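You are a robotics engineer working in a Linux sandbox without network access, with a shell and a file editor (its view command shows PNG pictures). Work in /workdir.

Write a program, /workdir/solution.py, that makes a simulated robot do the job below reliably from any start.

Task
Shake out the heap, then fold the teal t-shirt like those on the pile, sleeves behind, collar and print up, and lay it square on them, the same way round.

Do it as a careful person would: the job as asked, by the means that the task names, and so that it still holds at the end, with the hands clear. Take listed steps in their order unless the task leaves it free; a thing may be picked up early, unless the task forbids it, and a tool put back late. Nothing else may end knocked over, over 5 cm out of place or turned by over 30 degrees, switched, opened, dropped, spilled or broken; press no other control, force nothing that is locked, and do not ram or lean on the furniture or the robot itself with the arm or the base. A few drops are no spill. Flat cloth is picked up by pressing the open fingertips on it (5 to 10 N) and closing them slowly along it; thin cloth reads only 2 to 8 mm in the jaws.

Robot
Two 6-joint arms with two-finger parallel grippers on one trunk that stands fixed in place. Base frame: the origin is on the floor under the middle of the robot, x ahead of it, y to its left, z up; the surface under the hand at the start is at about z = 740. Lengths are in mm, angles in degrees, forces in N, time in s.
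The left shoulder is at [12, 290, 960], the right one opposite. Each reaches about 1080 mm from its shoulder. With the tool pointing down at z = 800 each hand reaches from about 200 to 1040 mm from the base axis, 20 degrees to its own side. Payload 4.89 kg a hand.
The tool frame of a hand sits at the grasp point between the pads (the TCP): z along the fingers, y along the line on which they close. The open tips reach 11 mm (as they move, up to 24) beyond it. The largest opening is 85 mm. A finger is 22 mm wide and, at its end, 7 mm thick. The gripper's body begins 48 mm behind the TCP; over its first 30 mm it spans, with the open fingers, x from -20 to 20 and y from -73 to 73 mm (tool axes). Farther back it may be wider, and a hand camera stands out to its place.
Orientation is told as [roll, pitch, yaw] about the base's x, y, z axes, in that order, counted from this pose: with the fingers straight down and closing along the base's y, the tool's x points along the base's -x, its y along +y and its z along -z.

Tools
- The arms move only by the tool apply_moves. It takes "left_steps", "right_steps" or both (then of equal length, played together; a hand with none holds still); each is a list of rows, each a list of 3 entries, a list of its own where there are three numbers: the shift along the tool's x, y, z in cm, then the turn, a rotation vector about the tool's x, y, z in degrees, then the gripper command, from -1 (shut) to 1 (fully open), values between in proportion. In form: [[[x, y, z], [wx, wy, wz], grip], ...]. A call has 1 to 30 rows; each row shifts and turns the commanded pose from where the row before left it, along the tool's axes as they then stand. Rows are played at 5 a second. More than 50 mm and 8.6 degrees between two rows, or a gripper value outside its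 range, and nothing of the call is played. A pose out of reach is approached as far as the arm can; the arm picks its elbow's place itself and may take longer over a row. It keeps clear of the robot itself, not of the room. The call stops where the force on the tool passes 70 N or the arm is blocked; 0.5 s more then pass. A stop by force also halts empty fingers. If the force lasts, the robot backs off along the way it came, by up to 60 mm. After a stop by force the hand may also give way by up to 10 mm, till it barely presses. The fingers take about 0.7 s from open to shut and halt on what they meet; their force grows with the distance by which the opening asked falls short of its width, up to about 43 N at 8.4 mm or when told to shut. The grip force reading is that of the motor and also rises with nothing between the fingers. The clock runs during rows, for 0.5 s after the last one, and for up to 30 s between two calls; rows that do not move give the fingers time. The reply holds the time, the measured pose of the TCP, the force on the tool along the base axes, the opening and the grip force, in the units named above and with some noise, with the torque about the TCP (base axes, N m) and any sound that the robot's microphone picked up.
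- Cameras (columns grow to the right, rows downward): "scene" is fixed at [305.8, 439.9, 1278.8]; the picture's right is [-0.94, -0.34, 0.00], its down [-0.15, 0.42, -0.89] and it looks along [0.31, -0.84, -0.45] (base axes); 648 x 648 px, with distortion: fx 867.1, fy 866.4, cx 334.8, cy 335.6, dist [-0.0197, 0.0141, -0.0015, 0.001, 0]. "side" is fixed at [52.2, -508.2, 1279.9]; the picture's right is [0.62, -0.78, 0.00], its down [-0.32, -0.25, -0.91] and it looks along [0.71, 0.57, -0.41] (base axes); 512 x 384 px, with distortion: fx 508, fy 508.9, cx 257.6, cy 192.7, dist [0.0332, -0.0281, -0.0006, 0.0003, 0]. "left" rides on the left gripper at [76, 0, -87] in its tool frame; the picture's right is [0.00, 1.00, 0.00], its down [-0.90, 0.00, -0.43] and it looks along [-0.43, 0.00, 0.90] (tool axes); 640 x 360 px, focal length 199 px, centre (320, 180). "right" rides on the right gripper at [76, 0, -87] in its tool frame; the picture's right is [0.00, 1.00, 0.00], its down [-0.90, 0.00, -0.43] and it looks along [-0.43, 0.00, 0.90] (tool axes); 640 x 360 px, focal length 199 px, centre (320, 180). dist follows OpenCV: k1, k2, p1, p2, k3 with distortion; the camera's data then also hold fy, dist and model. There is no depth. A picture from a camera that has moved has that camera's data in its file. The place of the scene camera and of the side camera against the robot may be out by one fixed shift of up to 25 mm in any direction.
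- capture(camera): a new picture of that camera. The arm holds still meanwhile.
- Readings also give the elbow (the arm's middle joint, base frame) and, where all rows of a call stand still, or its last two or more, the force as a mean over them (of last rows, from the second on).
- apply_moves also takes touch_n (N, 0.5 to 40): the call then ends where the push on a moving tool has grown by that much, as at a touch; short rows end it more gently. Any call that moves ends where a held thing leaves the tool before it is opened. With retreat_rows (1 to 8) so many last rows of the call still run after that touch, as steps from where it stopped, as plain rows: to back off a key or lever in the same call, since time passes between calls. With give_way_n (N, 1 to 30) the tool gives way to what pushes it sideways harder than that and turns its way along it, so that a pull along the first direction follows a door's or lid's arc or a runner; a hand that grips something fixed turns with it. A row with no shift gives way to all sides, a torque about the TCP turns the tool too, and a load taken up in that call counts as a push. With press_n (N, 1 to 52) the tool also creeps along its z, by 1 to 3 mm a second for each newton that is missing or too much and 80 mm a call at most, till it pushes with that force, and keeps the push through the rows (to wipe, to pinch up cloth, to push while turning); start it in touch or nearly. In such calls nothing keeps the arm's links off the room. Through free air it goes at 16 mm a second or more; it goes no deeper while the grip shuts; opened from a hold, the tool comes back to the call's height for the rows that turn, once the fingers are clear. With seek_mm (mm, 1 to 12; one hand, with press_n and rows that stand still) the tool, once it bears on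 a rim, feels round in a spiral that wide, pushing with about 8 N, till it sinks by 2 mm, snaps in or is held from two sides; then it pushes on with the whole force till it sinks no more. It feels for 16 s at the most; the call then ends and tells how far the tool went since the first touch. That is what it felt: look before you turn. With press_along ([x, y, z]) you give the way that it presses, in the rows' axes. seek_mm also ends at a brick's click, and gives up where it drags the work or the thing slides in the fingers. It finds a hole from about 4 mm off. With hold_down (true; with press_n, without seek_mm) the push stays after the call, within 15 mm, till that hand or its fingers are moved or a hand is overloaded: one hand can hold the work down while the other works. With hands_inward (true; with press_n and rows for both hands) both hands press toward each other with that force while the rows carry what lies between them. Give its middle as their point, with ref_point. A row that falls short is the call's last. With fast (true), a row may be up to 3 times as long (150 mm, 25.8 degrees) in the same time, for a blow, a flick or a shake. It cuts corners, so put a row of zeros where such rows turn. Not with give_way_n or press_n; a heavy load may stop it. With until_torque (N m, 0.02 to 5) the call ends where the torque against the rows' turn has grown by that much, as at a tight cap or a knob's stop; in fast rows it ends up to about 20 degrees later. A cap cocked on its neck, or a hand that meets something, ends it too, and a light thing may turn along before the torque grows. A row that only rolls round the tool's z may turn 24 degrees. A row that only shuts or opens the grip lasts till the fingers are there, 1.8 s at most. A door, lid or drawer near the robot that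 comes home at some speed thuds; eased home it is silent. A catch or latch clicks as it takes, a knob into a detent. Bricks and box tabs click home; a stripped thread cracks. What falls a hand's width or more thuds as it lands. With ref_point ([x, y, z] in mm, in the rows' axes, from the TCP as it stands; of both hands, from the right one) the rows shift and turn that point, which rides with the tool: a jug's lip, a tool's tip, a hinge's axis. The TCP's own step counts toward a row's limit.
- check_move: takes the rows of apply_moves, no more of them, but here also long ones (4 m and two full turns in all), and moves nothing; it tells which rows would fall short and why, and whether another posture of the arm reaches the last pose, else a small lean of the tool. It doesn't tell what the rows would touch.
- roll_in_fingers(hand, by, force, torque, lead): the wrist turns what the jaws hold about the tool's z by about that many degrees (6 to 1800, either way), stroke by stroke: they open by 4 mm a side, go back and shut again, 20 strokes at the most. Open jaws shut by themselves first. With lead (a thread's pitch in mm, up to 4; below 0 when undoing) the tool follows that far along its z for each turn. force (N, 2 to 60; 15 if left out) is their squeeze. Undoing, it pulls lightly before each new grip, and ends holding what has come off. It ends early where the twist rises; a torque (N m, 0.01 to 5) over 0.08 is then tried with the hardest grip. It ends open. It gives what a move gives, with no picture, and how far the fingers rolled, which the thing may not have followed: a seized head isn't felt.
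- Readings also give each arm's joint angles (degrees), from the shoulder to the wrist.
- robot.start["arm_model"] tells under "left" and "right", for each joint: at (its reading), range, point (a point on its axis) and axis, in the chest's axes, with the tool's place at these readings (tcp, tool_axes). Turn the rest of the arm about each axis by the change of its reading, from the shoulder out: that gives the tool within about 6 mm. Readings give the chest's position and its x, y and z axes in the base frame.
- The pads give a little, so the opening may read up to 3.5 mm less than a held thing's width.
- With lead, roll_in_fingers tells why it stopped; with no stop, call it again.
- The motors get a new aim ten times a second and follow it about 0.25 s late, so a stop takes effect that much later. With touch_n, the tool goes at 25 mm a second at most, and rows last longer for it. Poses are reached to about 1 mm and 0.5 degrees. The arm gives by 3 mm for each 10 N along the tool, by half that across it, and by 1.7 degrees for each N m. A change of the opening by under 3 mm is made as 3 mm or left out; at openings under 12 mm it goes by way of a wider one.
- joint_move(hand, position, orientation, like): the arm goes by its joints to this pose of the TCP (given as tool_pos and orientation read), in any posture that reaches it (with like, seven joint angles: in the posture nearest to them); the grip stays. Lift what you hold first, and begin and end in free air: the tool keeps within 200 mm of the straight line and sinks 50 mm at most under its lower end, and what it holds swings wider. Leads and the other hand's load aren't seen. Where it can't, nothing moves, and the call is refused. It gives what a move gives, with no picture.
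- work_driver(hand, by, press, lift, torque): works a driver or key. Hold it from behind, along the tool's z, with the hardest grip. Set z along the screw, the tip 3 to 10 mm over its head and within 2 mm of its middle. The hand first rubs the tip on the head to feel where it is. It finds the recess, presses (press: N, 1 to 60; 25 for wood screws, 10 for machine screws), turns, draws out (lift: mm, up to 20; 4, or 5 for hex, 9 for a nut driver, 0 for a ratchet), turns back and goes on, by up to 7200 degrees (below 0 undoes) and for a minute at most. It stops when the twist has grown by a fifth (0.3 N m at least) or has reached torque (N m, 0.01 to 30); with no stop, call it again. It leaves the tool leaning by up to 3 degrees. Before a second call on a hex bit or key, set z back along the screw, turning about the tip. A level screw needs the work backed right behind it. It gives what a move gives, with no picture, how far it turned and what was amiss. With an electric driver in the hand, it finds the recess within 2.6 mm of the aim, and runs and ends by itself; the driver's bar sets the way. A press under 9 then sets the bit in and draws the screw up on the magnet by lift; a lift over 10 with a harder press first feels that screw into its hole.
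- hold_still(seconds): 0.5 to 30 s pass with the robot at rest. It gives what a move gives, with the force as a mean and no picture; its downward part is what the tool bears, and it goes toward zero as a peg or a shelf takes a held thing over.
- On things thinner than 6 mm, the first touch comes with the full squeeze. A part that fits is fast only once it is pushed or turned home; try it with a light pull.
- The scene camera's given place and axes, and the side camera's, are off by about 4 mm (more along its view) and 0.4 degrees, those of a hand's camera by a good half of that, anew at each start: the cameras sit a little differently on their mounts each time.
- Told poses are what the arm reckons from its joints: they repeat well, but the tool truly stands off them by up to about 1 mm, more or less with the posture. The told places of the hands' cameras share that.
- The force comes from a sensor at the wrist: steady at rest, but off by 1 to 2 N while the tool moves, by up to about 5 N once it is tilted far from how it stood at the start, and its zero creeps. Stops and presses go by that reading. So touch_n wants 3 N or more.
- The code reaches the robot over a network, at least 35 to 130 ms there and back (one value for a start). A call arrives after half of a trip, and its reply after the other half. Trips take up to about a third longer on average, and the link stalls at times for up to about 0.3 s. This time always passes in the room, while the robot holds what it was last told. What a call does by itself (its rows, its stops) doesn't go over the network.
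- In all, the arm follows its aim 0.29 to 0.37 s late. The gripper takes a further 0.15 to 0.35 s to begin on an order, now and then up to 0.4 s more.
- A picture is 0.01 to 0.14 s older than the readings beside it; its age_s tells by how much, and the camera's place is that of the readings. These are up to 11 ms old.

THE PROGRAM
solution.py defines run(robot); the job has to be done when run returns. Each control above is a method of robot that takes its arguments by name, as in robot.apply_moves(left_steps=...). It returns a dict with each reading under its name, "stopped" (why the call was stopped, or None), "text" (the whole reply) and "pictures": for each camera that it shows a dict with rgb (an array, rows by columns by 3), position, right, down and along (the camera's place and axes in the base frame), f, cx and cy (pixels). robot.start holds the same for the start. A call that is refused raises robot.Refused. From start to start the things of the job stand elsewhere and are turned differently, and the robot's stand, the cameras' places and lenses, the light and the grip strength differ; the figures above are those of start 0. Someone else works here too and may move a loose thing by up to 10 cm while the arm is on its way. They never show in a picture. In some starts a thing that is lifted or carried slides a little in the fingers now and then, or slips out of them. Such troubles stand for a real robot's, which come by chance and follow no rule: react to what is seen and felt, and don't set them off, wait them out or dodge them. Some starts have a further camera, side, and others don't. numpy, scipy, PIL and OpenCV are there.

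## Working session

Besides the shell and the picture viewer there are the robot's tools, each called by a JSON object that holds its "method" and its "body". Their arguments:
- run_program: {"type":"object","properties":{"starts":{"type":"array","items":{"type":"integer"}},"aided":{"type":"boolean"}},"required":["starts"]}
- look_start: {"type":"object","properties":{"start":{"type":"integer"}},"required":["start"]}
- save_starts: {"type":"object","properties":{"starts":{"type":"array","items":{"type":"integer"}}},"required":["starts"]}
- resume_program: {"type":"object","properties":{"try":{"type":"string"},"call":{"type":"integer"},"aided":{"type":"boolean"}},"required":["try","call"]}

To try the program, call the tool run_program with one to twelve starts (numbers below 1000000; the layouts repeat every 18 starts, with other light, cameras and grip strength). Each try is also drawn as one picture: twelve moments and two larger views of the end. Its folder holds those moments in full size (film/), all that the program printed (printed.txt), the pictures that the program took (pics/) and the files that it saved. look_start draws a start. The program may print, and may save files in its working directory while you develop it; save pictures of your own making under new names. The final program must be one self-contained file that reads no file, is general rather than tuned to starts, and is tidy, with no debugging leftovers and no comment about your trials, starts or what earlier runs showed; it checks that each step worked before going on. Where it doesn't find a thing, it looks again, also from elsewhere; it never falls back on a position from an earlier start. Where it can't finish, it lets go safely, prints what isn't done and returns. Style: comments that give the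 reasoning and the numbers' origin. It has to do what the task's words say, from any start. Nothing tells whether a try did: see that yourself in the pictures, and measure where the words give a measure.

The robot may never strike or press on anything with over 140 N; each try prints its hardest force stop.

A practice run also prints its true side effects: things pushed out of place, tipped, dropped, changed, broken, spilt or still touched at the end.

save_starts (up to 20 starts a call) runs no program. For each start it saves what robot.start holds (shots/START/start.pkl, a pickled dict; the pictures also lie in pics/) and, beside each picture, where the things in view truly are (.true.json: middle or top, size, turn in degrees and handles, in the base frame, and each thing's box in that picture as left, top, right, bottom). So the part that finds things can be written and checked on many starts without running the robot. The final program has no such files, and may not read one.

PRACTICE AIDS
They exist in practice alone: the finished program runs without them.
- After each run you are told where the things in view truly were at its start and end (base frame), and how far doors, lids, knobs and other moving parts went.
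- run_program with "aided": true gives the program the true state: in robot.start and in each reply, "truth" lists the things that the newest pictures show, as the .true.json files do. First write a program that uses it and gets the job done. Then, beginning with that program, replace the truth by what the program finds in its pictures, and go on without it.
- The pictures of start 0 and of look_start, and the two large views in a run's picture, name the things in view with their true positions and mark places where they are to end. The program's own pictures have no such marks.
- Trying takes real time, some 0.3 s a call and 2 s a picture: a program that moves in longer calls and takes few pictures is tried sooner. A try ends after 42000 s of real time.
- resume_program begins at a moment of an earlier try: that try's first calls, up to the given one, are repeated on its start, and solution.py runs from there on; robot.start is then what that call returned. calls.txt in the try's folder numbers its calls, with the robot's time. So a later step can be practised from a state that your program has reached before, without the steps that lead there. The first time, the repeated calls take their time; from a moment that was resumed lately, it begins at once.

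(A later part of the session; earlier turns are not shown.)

View /workdir/view/starts0.png

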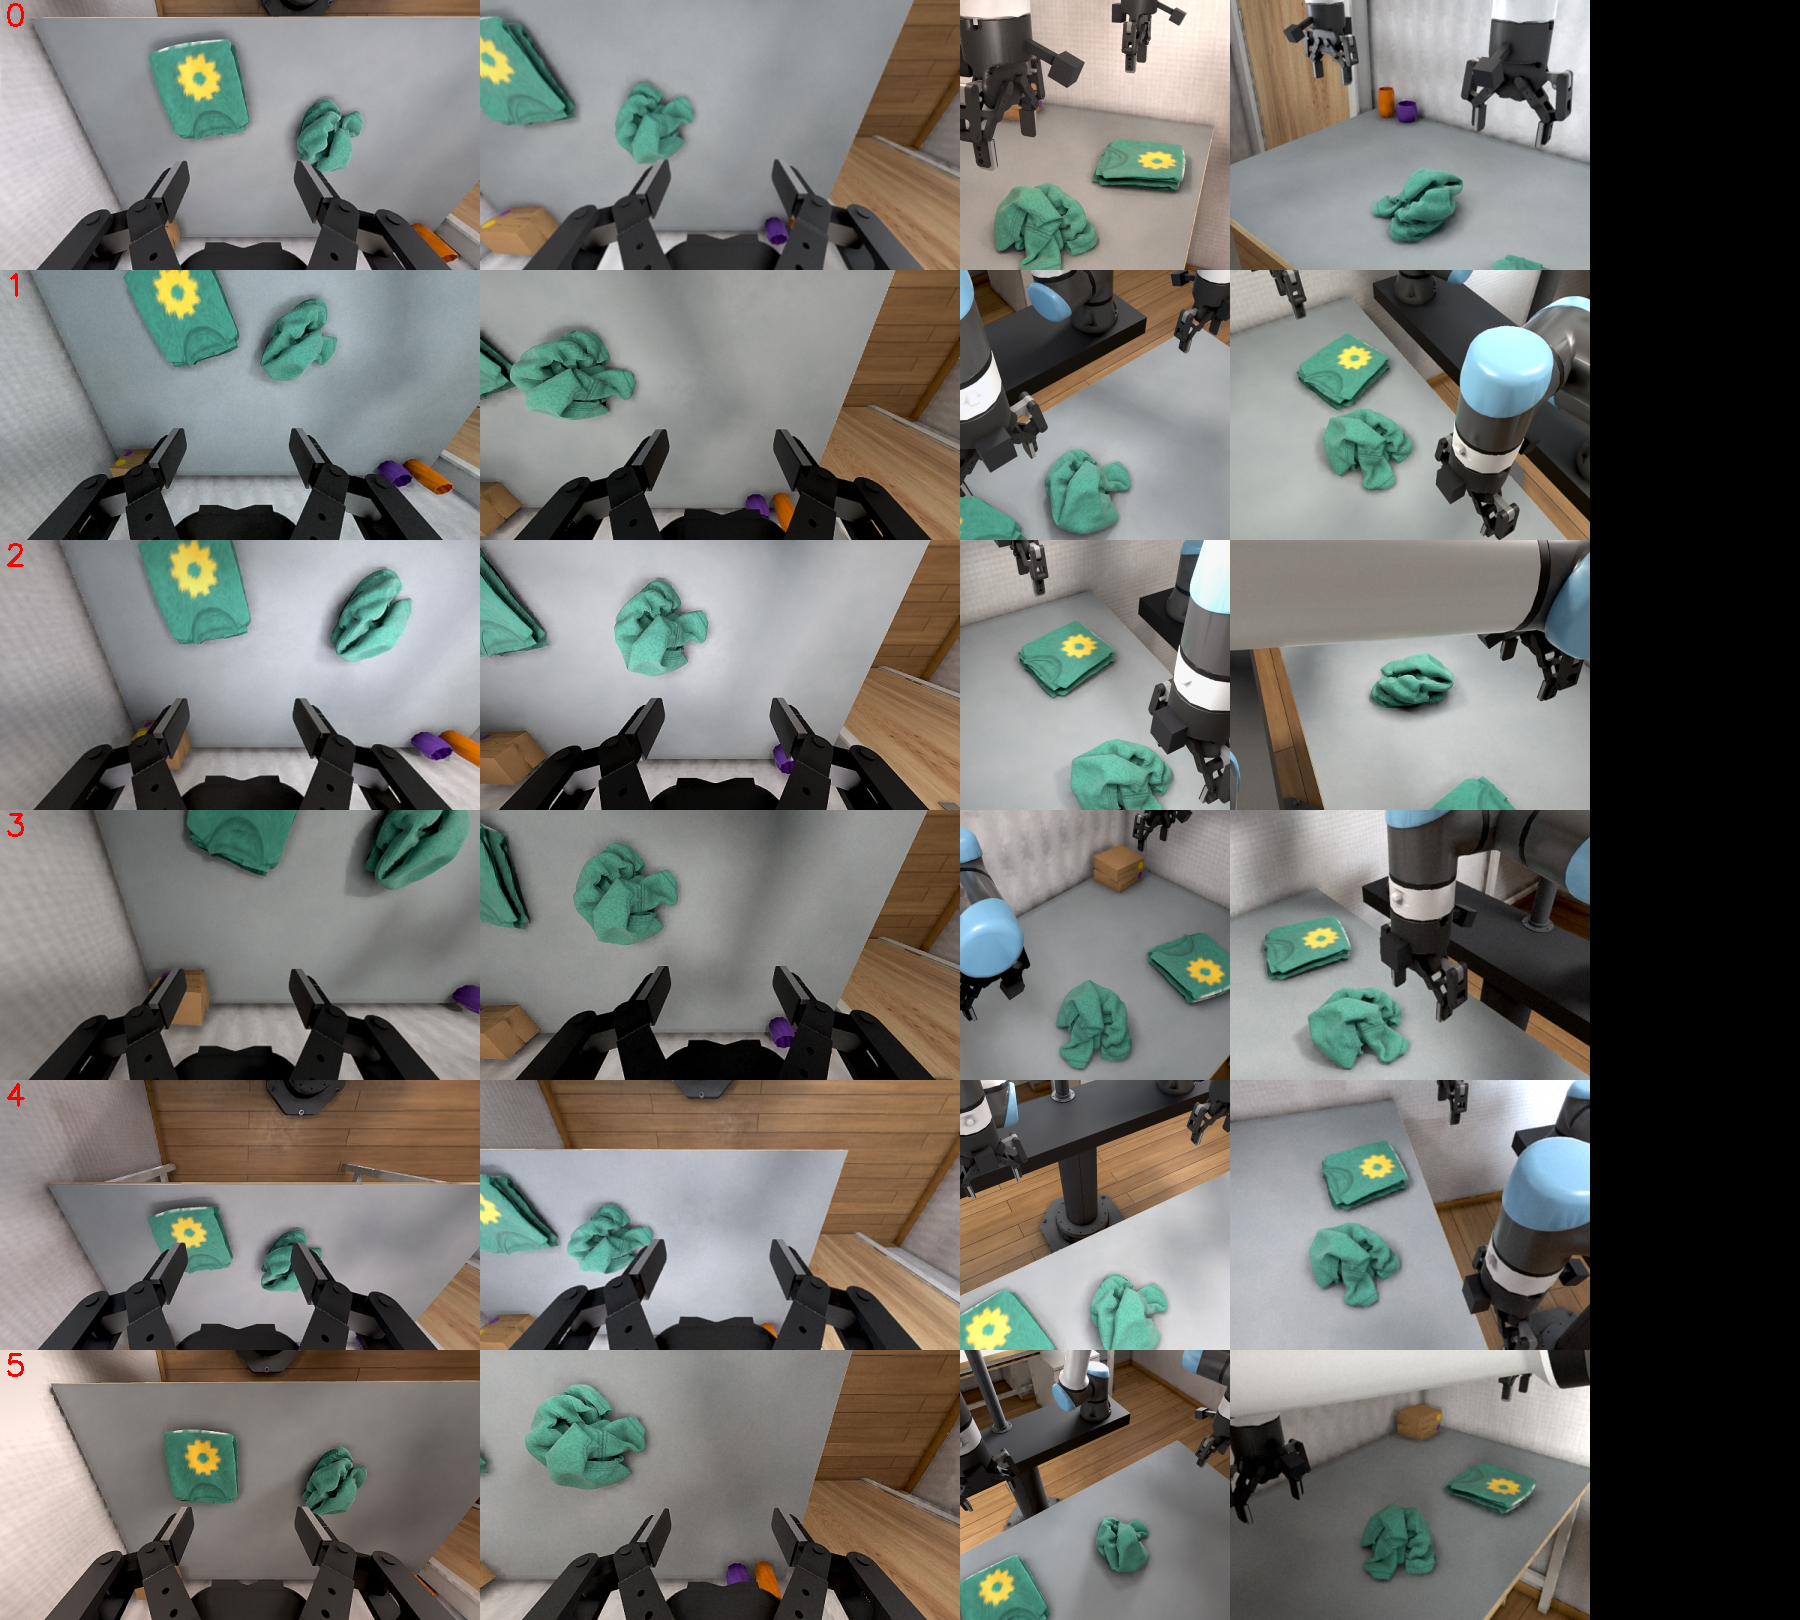

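View /workdir/view/starts1.png

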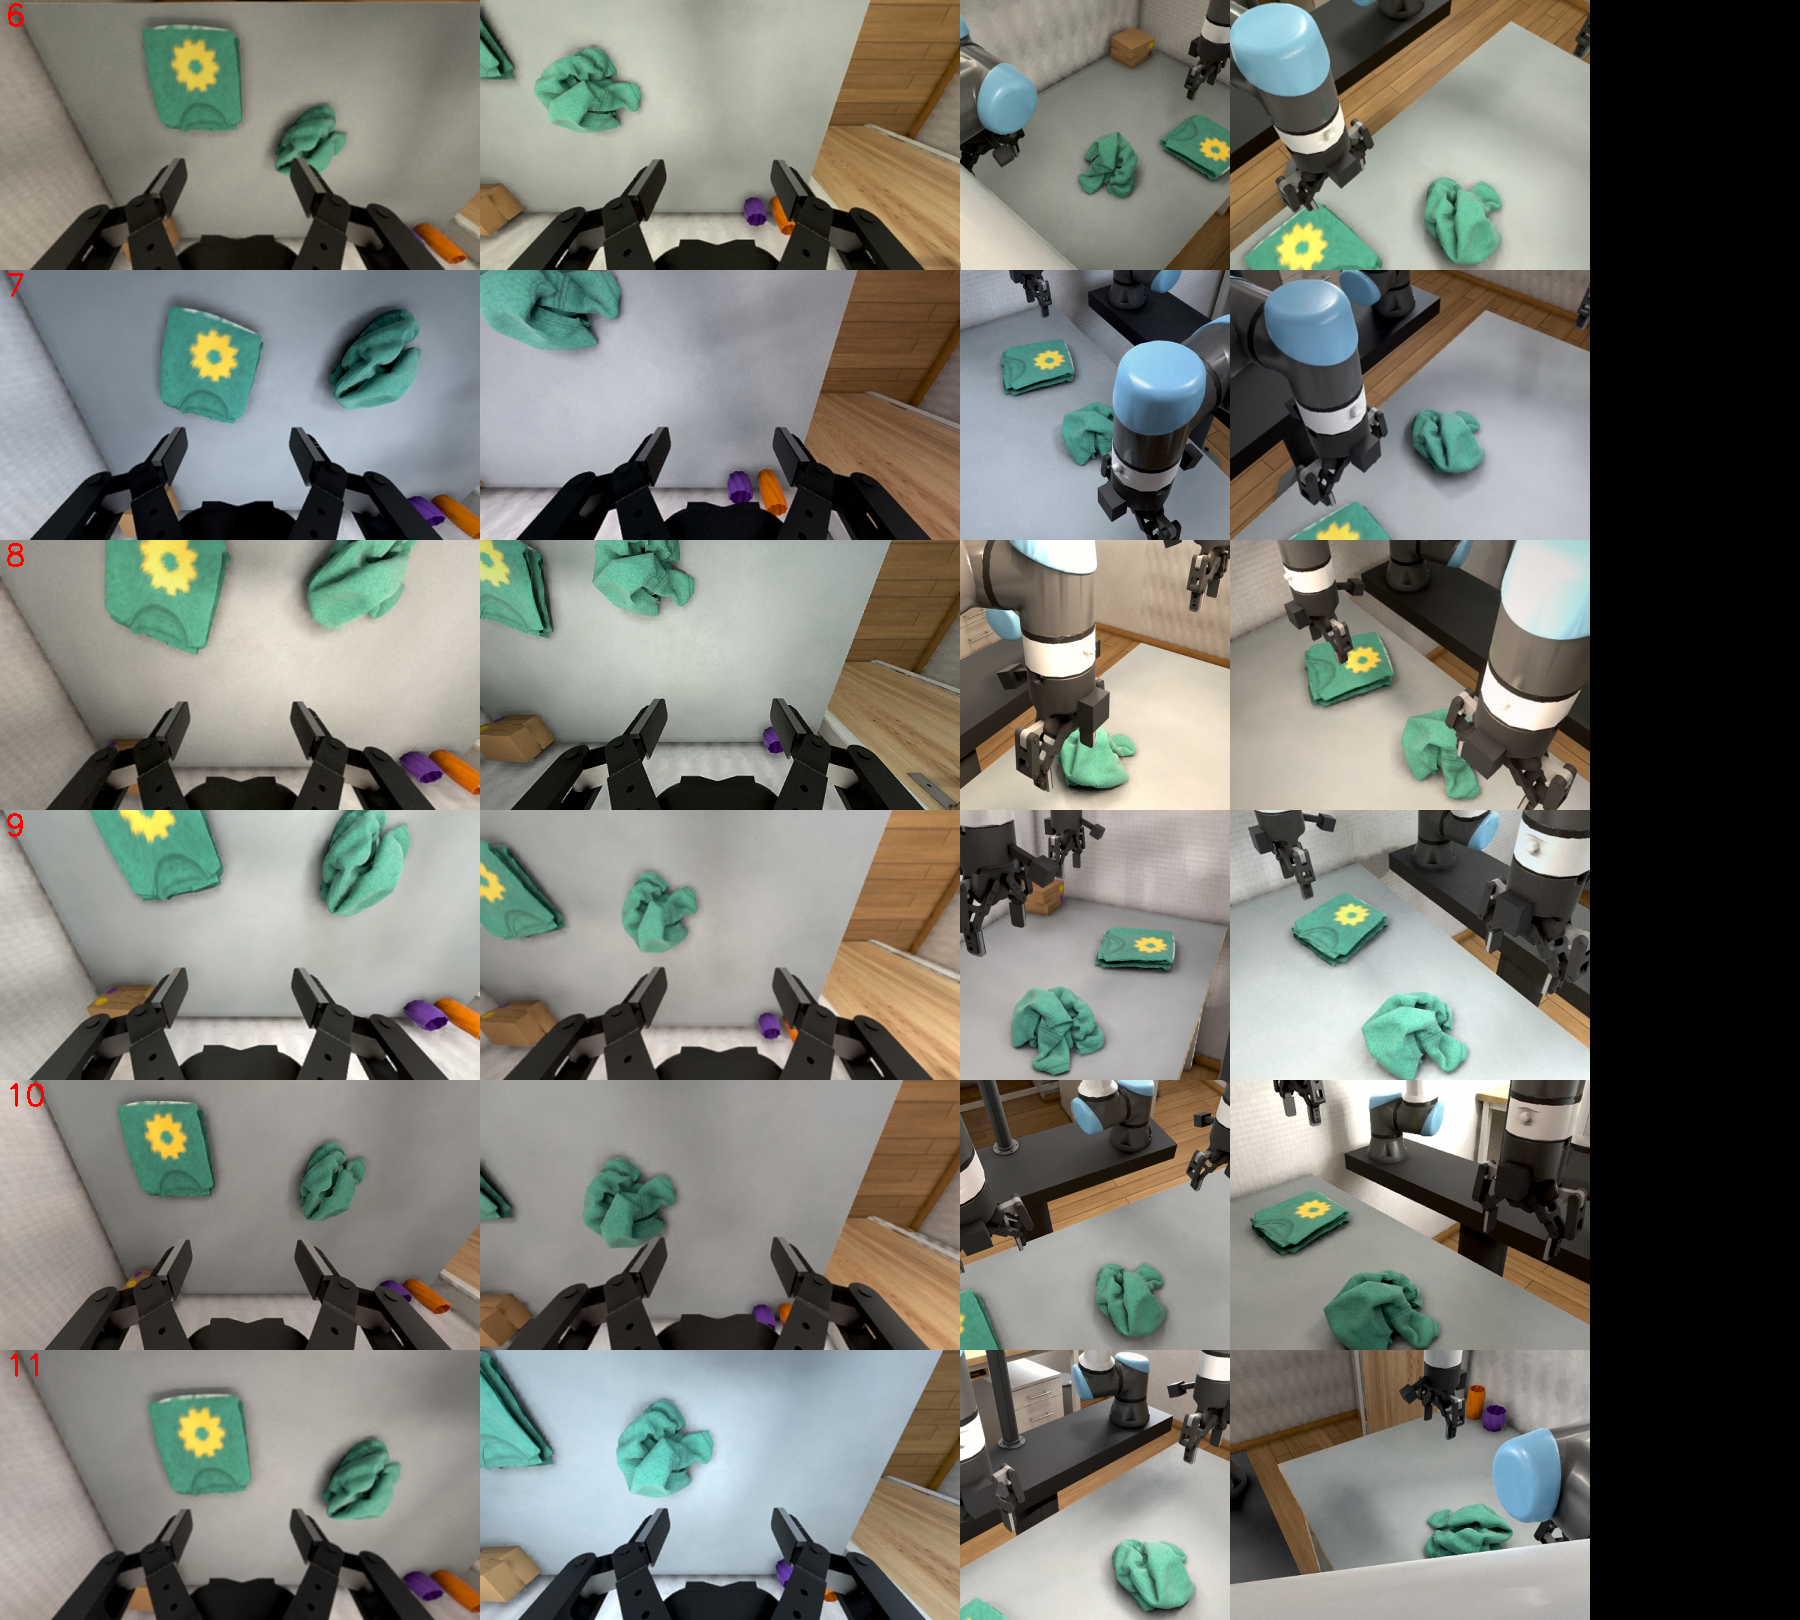

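View /workdir/view/starts2.png

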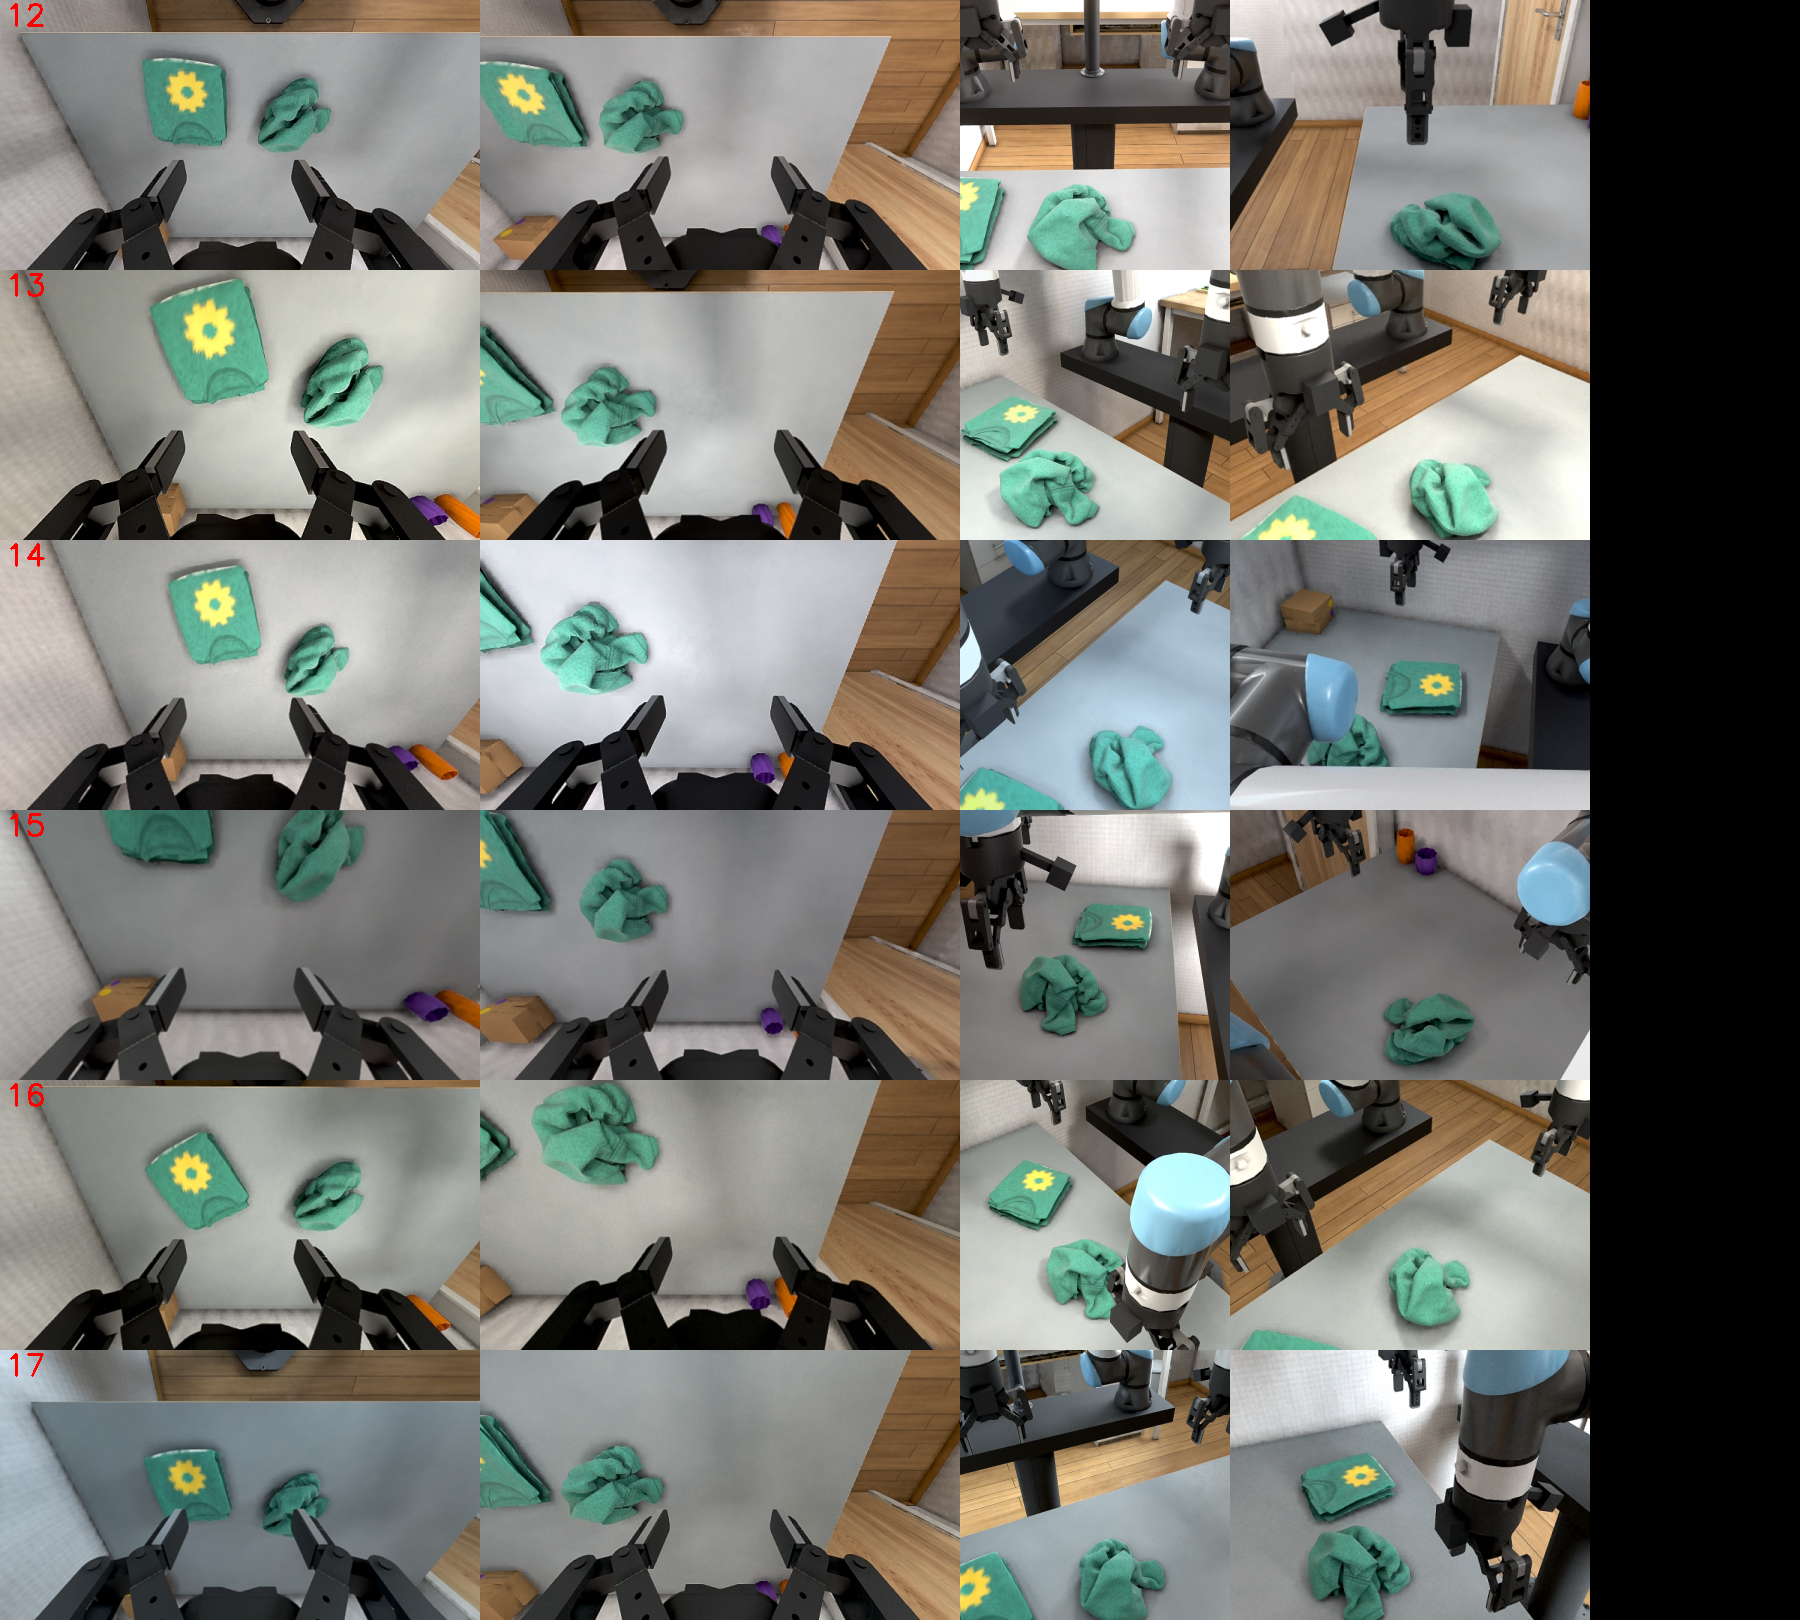

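```bash
cd /workdir; cat > dev/tab.py <<'E'
import json,glob,pickle
for s in range(18):
    th={}
    for f in glob.glob(f'shots/{s}/pics/*.true.json'):
        for t in json.load(open(f))['things']:
            th[(t['name'],tuple(t['centre']))]=t
    d=pickle.load(open(f'shots/{s}/start.pkl','rb'))
    print(s,list(d['pictures']),d['left_tool_pos'],d['right_tool_pos'],d['chest position'], d['arm_model']['left']['point'][0])
    for k,t in th.items():
        print('    ',t['name'],t['centre'],t.get('size'),t.get('yaw'),t.get('top_z'),t.get('foot_top_z'),t.get('neck'),t.get('lies_open'))
E
python3 dev/tab.py
```

```text
0 ['scene', 'right', 'left', 'side'] [552.0, 96.6, 1065.9] [508.7, -334.8, 1065.9] [-0.2, 0.2, 959.8] [60.0, 420.0, 0.0]
     teal t-shirt [637.0, -92.0, 775.0] None None 842.0 None [651.0, -69.0, 816.0] 0.17
     folded teal t-shirt [505.0, -430.0, 771.0] [215.0, 244.0, 21.0] -80.0 None [761.0, 781.0] None None
     folded teal t-shirt [517.0, -418.0, 750.0] [215.0, 244.0, 21.0] -83.0 None [738.0, 762.0] None None
1 ['scene', 'right', 'left', 'side'] [477.6, 384.6, 1019.0] [550.5, -104.8, 1112.7] [0.0, 0.1, 960.1] [60.0, 420.0, 0.0]
     teal t-shirt [505.0, 48.0, 775.0] None None 843.0 None [529.0, 60.0, 816.0] 0.17
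     folded teal t-shirt [428.0, -237.0, 771.0] [215.0, 244.0, 21.0] -68.0 None [761.0, 781.0] None None
     folded teal t-shirt [437.0, -227.0, 750.0] [215.0, 244.0, 21.0] -71.0 None [738.0, 762.0] None None
2 ['scene', 'right', 'left', 'side'] [547.0, 123.6, 1053.2] [575.6, -349.1, 1083.6] [-0.0, -0.0, 960.0] [60.0, 420.0, 0.0]
     teal t-shirt [544.0, -22.0, 775.0] None None 843.0 None [564.0, -3.0, 816.0] 0.17
     folded teal t-shirt [474.0, -446.0, 771.0] [215.0, 244.0, 21.0] -76.0 None [761.0, 781.0] None None
     folded teal t-shirt [484.0, -433.0, 750.0] [215.0, 244.0, 21.0] -79.0 None [738.0, 762.0] None None
3 ['scene', 'right', 'left', 'side'] [541.3, 147.7, 1037.0] [671.1, -442.1, 1066.7] [-0.1, 0.1, 960.1] [60.0, 420.0, 0.0]
     teal t-shirt [527.0, -72.0, 775.0] None None 843.0 None [544.0, -51.0, 816.0] 0.17
     folded teal t-shirt [457.0, -426.0, 771.0] [215.0, 244.0, 21.0] -107.0 None [761.0, 781.0] None None
     folded teal t-shirt [467.0, -426.0, 750.0] [215.0, 244.0, 21.0] -110.0 None [738.0, 762.0] None None
     yellow filament refill [953.0, -625.0, 815.0] [140.0, 135.0, 50.0] -95.0 None [790.0, 840.0] None None
4 ['scene', 'right', 'left', 'side'] [551.0, 103.8, 1046.6] [466.9, -378.0, 1055.6] [0.1, 0.0, 959.9] [60.0, 420.0, 0.0]
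     teal t-shirt [745.0, -224.0, 775.0] None None 842.0 None [766.0, -207.0, 816.0] 0.17
     folded teal t-shirt [664.0, -522.0, 771.0] [215.0, 244.0, 21.0] -80.0 None [761.0, 781.0] None None
     folded teal t-shirt [675.0, -510.0, 750.0] [215.0, 244.0, 21.0] -82.0 None [738.0, 762.0] None None
5 ['scene', 'right', 'left', 'side'] [683.1, 410.3, 1018.6] [535.8, -164.5, 1104.5] [-0.0, -0.1, 960.1] [60.0, 420.0, 0.0]
     teal t-shirt [670.0, 117.0, 775.0] None None 842.0 None [689.0, 136.0, 816.0] 0.17
     folded teal t-shirt [617.0, -282.0, 771.0] [215.0, 244.0, 21.0] -91.0 None [761.0, 781.0] None None
     folded teal t-shirt [625.0, -280.0, 750.0] [215.0, 244.0, 21.0] -94.0 None [738.0, 762.0] None None
6 ['scene', 'right', 'left', 'side'] [661.2, 337.0, 1072.7] [527.1, -190.9, 1046.2] [-0.1, -0.2, 960.1] [60.0, 420.0, 0.0]
     teal t-shirt [664.0, 0.0, 775.0] None None 842.0 None [687.0, 14.0, 816.0] 0.17
     folded teal t-shirt [499.0, -291.0, 771.0] [215.0, 244.0, 21.0] -90.0 None [761.0, 781.0] None None
     folded teal t-shirt [508.0, -287.0, 750.0] [215.0, 244.0, 21.0] -92.0 None [738.0, 762.0] None None
7 ['scene', 'right', 'left', 'side'] [650.0, 407.2, 1016.2] [517.5, -214.4, 1016.2] [-0.0, -0.1, 959.9] [60.0, 420.0, 0.0]
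     teal t-shirt [509.0, 85.0, 775.0] None None 842.0 None [531.0, 100.0, 816.0] 0.17
     folded teal t-shirt [525.0, -284.0, 771.0] [215.0, 244.0, 21.0] -105.0 None [761.0, 781.0] None None
     folded teal t-shirt [535.0, -285.0, 750.0] [215.0, 244.0, 21.0] -108.0 None [738.0, 762.0] None None
8 ['scene', 'right', 'left', 'side'] [568.8, 303.9, 1112.7] [550.1, -107.7, 1018.3] [0.0, -0.1, 960.1] [60.0, 420.0, 0.0]
     teal t-shirt [428.0, 117.0, 775.0] None None 842.0 None [454.0, 123.0, 816.0] 0.17
     folded teal t-shirt [438.0, -255.0, 771.0] [215.0, 244.0, 21.0] -112.0 None [761.0, 781.0] None None
     folded teal t-shirt [448.0, -252.0, 750.0] [215.0, 244.0, 21.0] -114.0 None [738.0, 762.0] None None
9 ['scene', 'right', 'left', 'side'] [492.5, 267.7, 1102.4] [621.5, -169.9, 1048.1] [0.0, 0.0, 960.1] [60.0, 420.0, 0.0]
     teal t-shirt [534.0, 88.0, 775.0] None None 843.0 None [547.0, 112.0, 816.0] 0.17
     folded teal t-shirt [478.0, -337.0, 771.0] [215.0, 244.0, 21.0] -73.0 None [761.0, 781.0] None None
     folded teal t-shirt [487.0, -324.0, 750.0] [215.0, 244.0, 21.0] -76.0 None [738.0, 762.0] None None
10 ['scene', 'right', 'left', 'side'] [510.1, 355.8, 1027.9] [546.9, -123.2, 1108.9] [-0.1, -0.0, 959.8] [60.0, 420.0, 0.0]
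     teal t-shirt [585.0, 129.0, 775.0] None None 843.0 None [599.0, 152.0, 816.0] 0.17
     folded teal t-shirt [499.0, -312.0, 771.0] [215.0, 244.0, 21.0] -87.0 None [761.0, 781.0] None None
     folded teal t-shirt [510.0, -305.0, 750.0] [215.0, 244.0, 21.0] -89.0 None [738.0, 762.0] None None
11 ['scene', 'right', 'left', 'side'] [554.6, 81.6, 1023.6] [477.1, -363.0, 1027.8] [0.1, 0.0, 960.0] [60.0, 420.0, 0.0]
     teal t-shirt [569.0, -56.0, 775.0] None None 843.0 None [589.0, -37.0, 816.0] 0.17
     folded teal t-shirt [478.0, -449.0, 771.0] [215.0, 244.0, 21.0] -84.0 None [761.0, 781.0] None None
     folded teal t-shirt [490.0, -440.0, 750.0] [215.0, 244.0, 21.0] -86.0 None [738.0, 762.0] None None
12 ['scene', 'right', 'left', 'side'] [524.3, 197.7, 1078.5] [531.5, -179.0, 1080.2] [0.1, -0.1, 960.0] [60.0, 420.0, 0.0]
     teal t-shirt [601.0, -35.0, 775.0] None None 842.0 None [625.0, -22.0, 816.0] 0.17
     folded teal t-shirt [563.0, -320.0, 771.0] [215.0, 244.0, 21.0] -93.0 None [761.0, 781.0] None None
     folded teal t-shirt [572.0, -320.0, 750.0] [215.0, 244.0, 21.0] -96.0 None [738.0, 762.0] None None
13 ['scene', 'right', 'left', 'side'] [540.2, 302.0, 1038.1] [609.3, -235.2, 1030.5] [-0.1, 0.1, 960.2] [60.0, 420.0, 0.0]
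     teal t-shirt [658.0, 4.0, 775.0] None None 842.0 None [678.0, 23.0, 816.0] 0.17
     folded teal t-shirt [570.0, -289.0, 771.0] [215.0, 244.0, 21.0] -74.0 None [761.0, 781.0] None None
     folded teal t-shirt [579.0, -276.0, 750.0] [215.0, 244.0, 21.0] -77.0 None [738.0, 762.0] None None
14 ['scene', 'right', 'left', 'side'] [570.8, 316.3, 1031.5] [519.0, -211.8, 1105.0] [0.1, -0.0, 960.0] [60.0, 420.0, 0.0]
     teal t-shirt [616.0, 13.0, 775.0] None None 843.0 None [636.0, 31.0, 816.0] 0.17
     folded teal t-shirt [486.0, -269.0, 771.0] [215.0, 244.0, 21.0] -77.0 None [761.0, 781.0] None None
     folded teal t-shirt [496.0, -256.0, 750.0] [215.0, 244.0, 21.0] -80.0 None [738.0, 762.0] None None
15 ['scene', 'right', 'left', 'side'] [519.8, 209.8, 1104.0] [638.9, -220.8, 1068.1] [-0.1, 0.0, 960.0] [60.0, 420.0, 0.0]
     teal t-shirt [529.0, -60.0, 775.0] None None 843.0 None [548.0, -41.0, 816.0] 0.17
     folded teal t-shirt [422.0, -386.0, 771.0] [215.0, 244.0, 21.0] -89.0 None [761.0, 781.0] None None
     folded teal t-shirt [431.0, -382.0, 750.0] [215.0, 244.0, 21.0] -91.0 None [738.0, 762.0] None None
16 ['scene', 'right', 'left', 'side'] [684.4, 339.0, 1040.3] [530.1, -181.2, 1089.5] [-0.0, -0.1, 960.0] [60.0, 420.0, 0.0]
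     teal t-shirt [605.0, 70.0, 775.0] None None 843.0 None [630.0, 79.0, 816.0] 0.17
     folded teal t-shirt [565.0, -291.0, 771.0] [215.0, 244.0, 21.0] -60.0 None [761.0, 781.0] None None
     folded teal t-shirt [571.0, -283.0, 750.0] [215.0, 244.0, 21.0] -63.0 None [738.0, 762.0] None None
17 ['scene', 'right', 'left', 'side'] [629.7, 295.3, 1020.5] [540.9, -147.0, 1067.0] [0.1, -0.1, 959.8] [60.0, 420.0, 0.0]
     teal t-shirt [731.0, 17.0, 775.0] None None 843.0 None [755.0, 29.0, 816.0] 0.17
     folded teal t-shirt [666.0, -290.0, 771.0] [215.0, 244.0, 21.0] -82.0 None [761.0, 781.0] None None
     folded teal t-shirt [678.0, -279.0, 750.0] [215.0, 244.0, 21.0] -85.0 None [738.0, 762.0] None None
```

```bash
cd /workdir; cat > dev/ortho0.py <<'E'
import pickle, numpy as np, cv2
def project(p,P):
    d=P-p['position']; z=d@p['along']; u=d@p['right']/z; v=d@p['down']/z
    return p['cx']+p['f']*u, p['cy']+p['f']*v, z
xs=np.arange(1300,100,-4.); ys=np.arange(1000,-1000,-4.)
X,Y=np.meshgrid(xs,ys,indexing='ij'); P=np.stack([X,Y,np.full_like(X,740)],-1)
tiles=[]
for s in range(18):
    d=pickle.load(open(f'shots/{s}/start.pkl','rb'))
    out=np.zeros(X.shape+(3,),np.uint8); best=np.full(X.shape,1e9)
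    for c in ['left','right']:
        p=d['pictures'][c]; u,v,z=project(p,P)
        im=cv2.remap(p['rgb'],u.astype('f4'),v.astype('f4'),cv2.INTER_LINEAR)
        cost=np.abs(Y-p['position'][1])+1e4*(im.max(-1)<60)+1e5*((u<0)|(u>639)|(v<0)|(v>359))
        m=cost<best; out[m]=im[m]; best[m]=cost[m]
    for x in range(200,1300,200): cv2.line(out,(0,int((1300-x)/4)),(499,int((1300-x)/4)),(255,0,0),1)
    for y in range(-800,1000,200): cv2.line(out,(int((1000-y)/4),0),(int((1000-y)/4),299),(255,0,0) if y else (0,0,255),1)
    cv2.putText(out,str(s),(5,25),0,1,(255,255,0),2)
    tiles.append(out)
tiles+= [tiles[0]*0]*2
cv2.imwrite('view/ortho0.png',np.vstack([np.hstack(tiles[i*4:i*4+4]) for i in range(5)])[...,::-1])
E
python3 dev/ortho0.py
cat > dev/base.py <<'E'
import time, pickle
import numpy as np, cv2
from scipy.spatial.transform import Rotation as Rot, Slerp

DOWN = np.diag([-1.0, 1.0, -1.0])
HANDS = ('left', 'right')

def ori(roll=0, pitch=0, yaw=0):
    return Rot.from_euler('xyz', [roll, pitch, yaw], degrees=True).as_matrix() @ DOWN

class Bot:
    def __init__(s, robot):
        s.r = robot; s.last = dict(robot.start)
        s.grip = {h: (1.0 if robot.start[h + '_opening'] > 60 else -1.0 if robot.start[h + '_opening'] < 15 else robot.start[h + '_opening']/42.5-1) for h in HANDS}
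        s.t0 = time.time()
    def pos(s, h): return np.array(s.last[h + '_tool_pos'], float)
    def rot(s, h): return ori(*s.last[h + '_orientation'])
    def note(s, rep, tag=''):
        s.last.update({k: v for k, v in rep.items()})
        print(f"[{time.time()-s.t0:6.1f}] t={rep.get('t')} {tag} stop={rep.get('stopped')} pics={list(rep.get('pictures',{}))}")
        for h in HANDS:
            print('     ', h, *[s.last.get(h + k) for k in ('_tool_pos', '_orientation', '_wrist_force', '_opening', '_finger_force')])
        return rep
    def rows(s, h, poses):
        p, R = s.pos(h), s.rot(h); out = []
        for q, Q, g in poses:
            out.append([list(map(float, R.T @ (q - p) / 10)), list(map(float, Rot.from_matrix(R.T @ Q).as_rotvec(degrees=True))), float(g)])
            p, R = q, Q
        return out
    def path(s, ways, step=45, turn=8, tag='', **kw):
        """ways: list of dicts hand -> (pos|None, R|None, grip|None), optional 'n'."""
        hands = [h for h in HANDS if any(h in w for w in ways)]
        cur = {h: (s.pos(h), s.rot(h), s.grip[h]) for h in hands}; seq = {h: [] for h in hands}
        for w in ways:
            tgt = {}; n = w.get('n', 1)
            for h in hands:
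                a = tuple(w.get(h, ())) + (None,) * 3
                tgt[h] = tuple(c if v is None else (np.array(v, float) if i < 2 else v) for i, (c, v) in enumerate(zip(cur[h], a)))
                n = max(n, int(np.ceil(np.linalg.norm(tgt[h][0] - cur[h][0]) / w.get('step', step))), int(np.ceil(np.degrees(Rot.from_matrix(cur[h][1].T @ tgt[h][1]).magnitude()) / turn)))
            for h in hands:
                rv = Rot.from_matrix(cur[h][1].T @ tgt[h][1]).as_rotvec()
                for i in range(1, n + 1):
                    f = i / n
                    seq[h].append((cur[h][0] + f * (tgt[h][0] - cur[h][0]), cur[h][1] @ Rot.from_rotvec(f * rv).as_matrix(), cur[h][2] + f * (tgt[h][2] - cur[h][2])))
            cur = tgt
        N = len(seq[hands[0]])
        for i in range(0, N, 30):
            rep = s.note(s.r.apply_moves(**{h + '_steps': s.rows(h, seq[h][i:i + 30]) for h in hands}, **kw), tag)
            for h in hands: s.grip[h] = seq[h][i:i + 30][-1][2]
            if rep['stopped']: break
        return rep
    def go(s, h, p=None, R=None, g=None, n=1, **kw): return s.path([{h: (p, R, g), 'n': n}], **kw)
    def cap(s, c):
        rep = s.r.capture(camera=c)
        print(f"[{time.time()-s.t0:6.1f}] capture {c}", [ (t['name'], t.get('own_corners'), t.get('neck'), t.get('lies_open'), t.get('centre')) for t in rep.get('truth', []) if t['name']=='teal t-shirt'] if isinstance(rep.get('truth'), list) else rep.get('truth'))
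        return rep['pictures'][c]
E
cat > dev/e1.py <<'E'
def run(robot):
    b = Bot(robot)
    print(robot.start.get('truth'))
    rep = b.path([{'left': ([600, 250, 1200], ori(0, 15, 0)), 'right': ([600, -250, 1200], ori(0, 15, 0))}])
    print(rep['text']); print(list(rep))
    b.cap('left'); b.cap('right')
    b.go('left', [640, -80, 900], ori())  if False else None
    b.go('right', [640, -90, 900], ori())
    b.cap('right')
    rep = b.go('right', [640, -90, 790], ori(), step=20)
    b.go('right', g=-1, n=5)
    b.go('right', [600, -50, 1350])
    b.go('left', [500, 400, 1050], ori(-80, 0, 0))
    b.cap('left'); b.cap('scene'); b.cap('side'); b.cap('right')
E
cat dev/base.py dev/e1.py > solution.py
```

```text
(no output)
```

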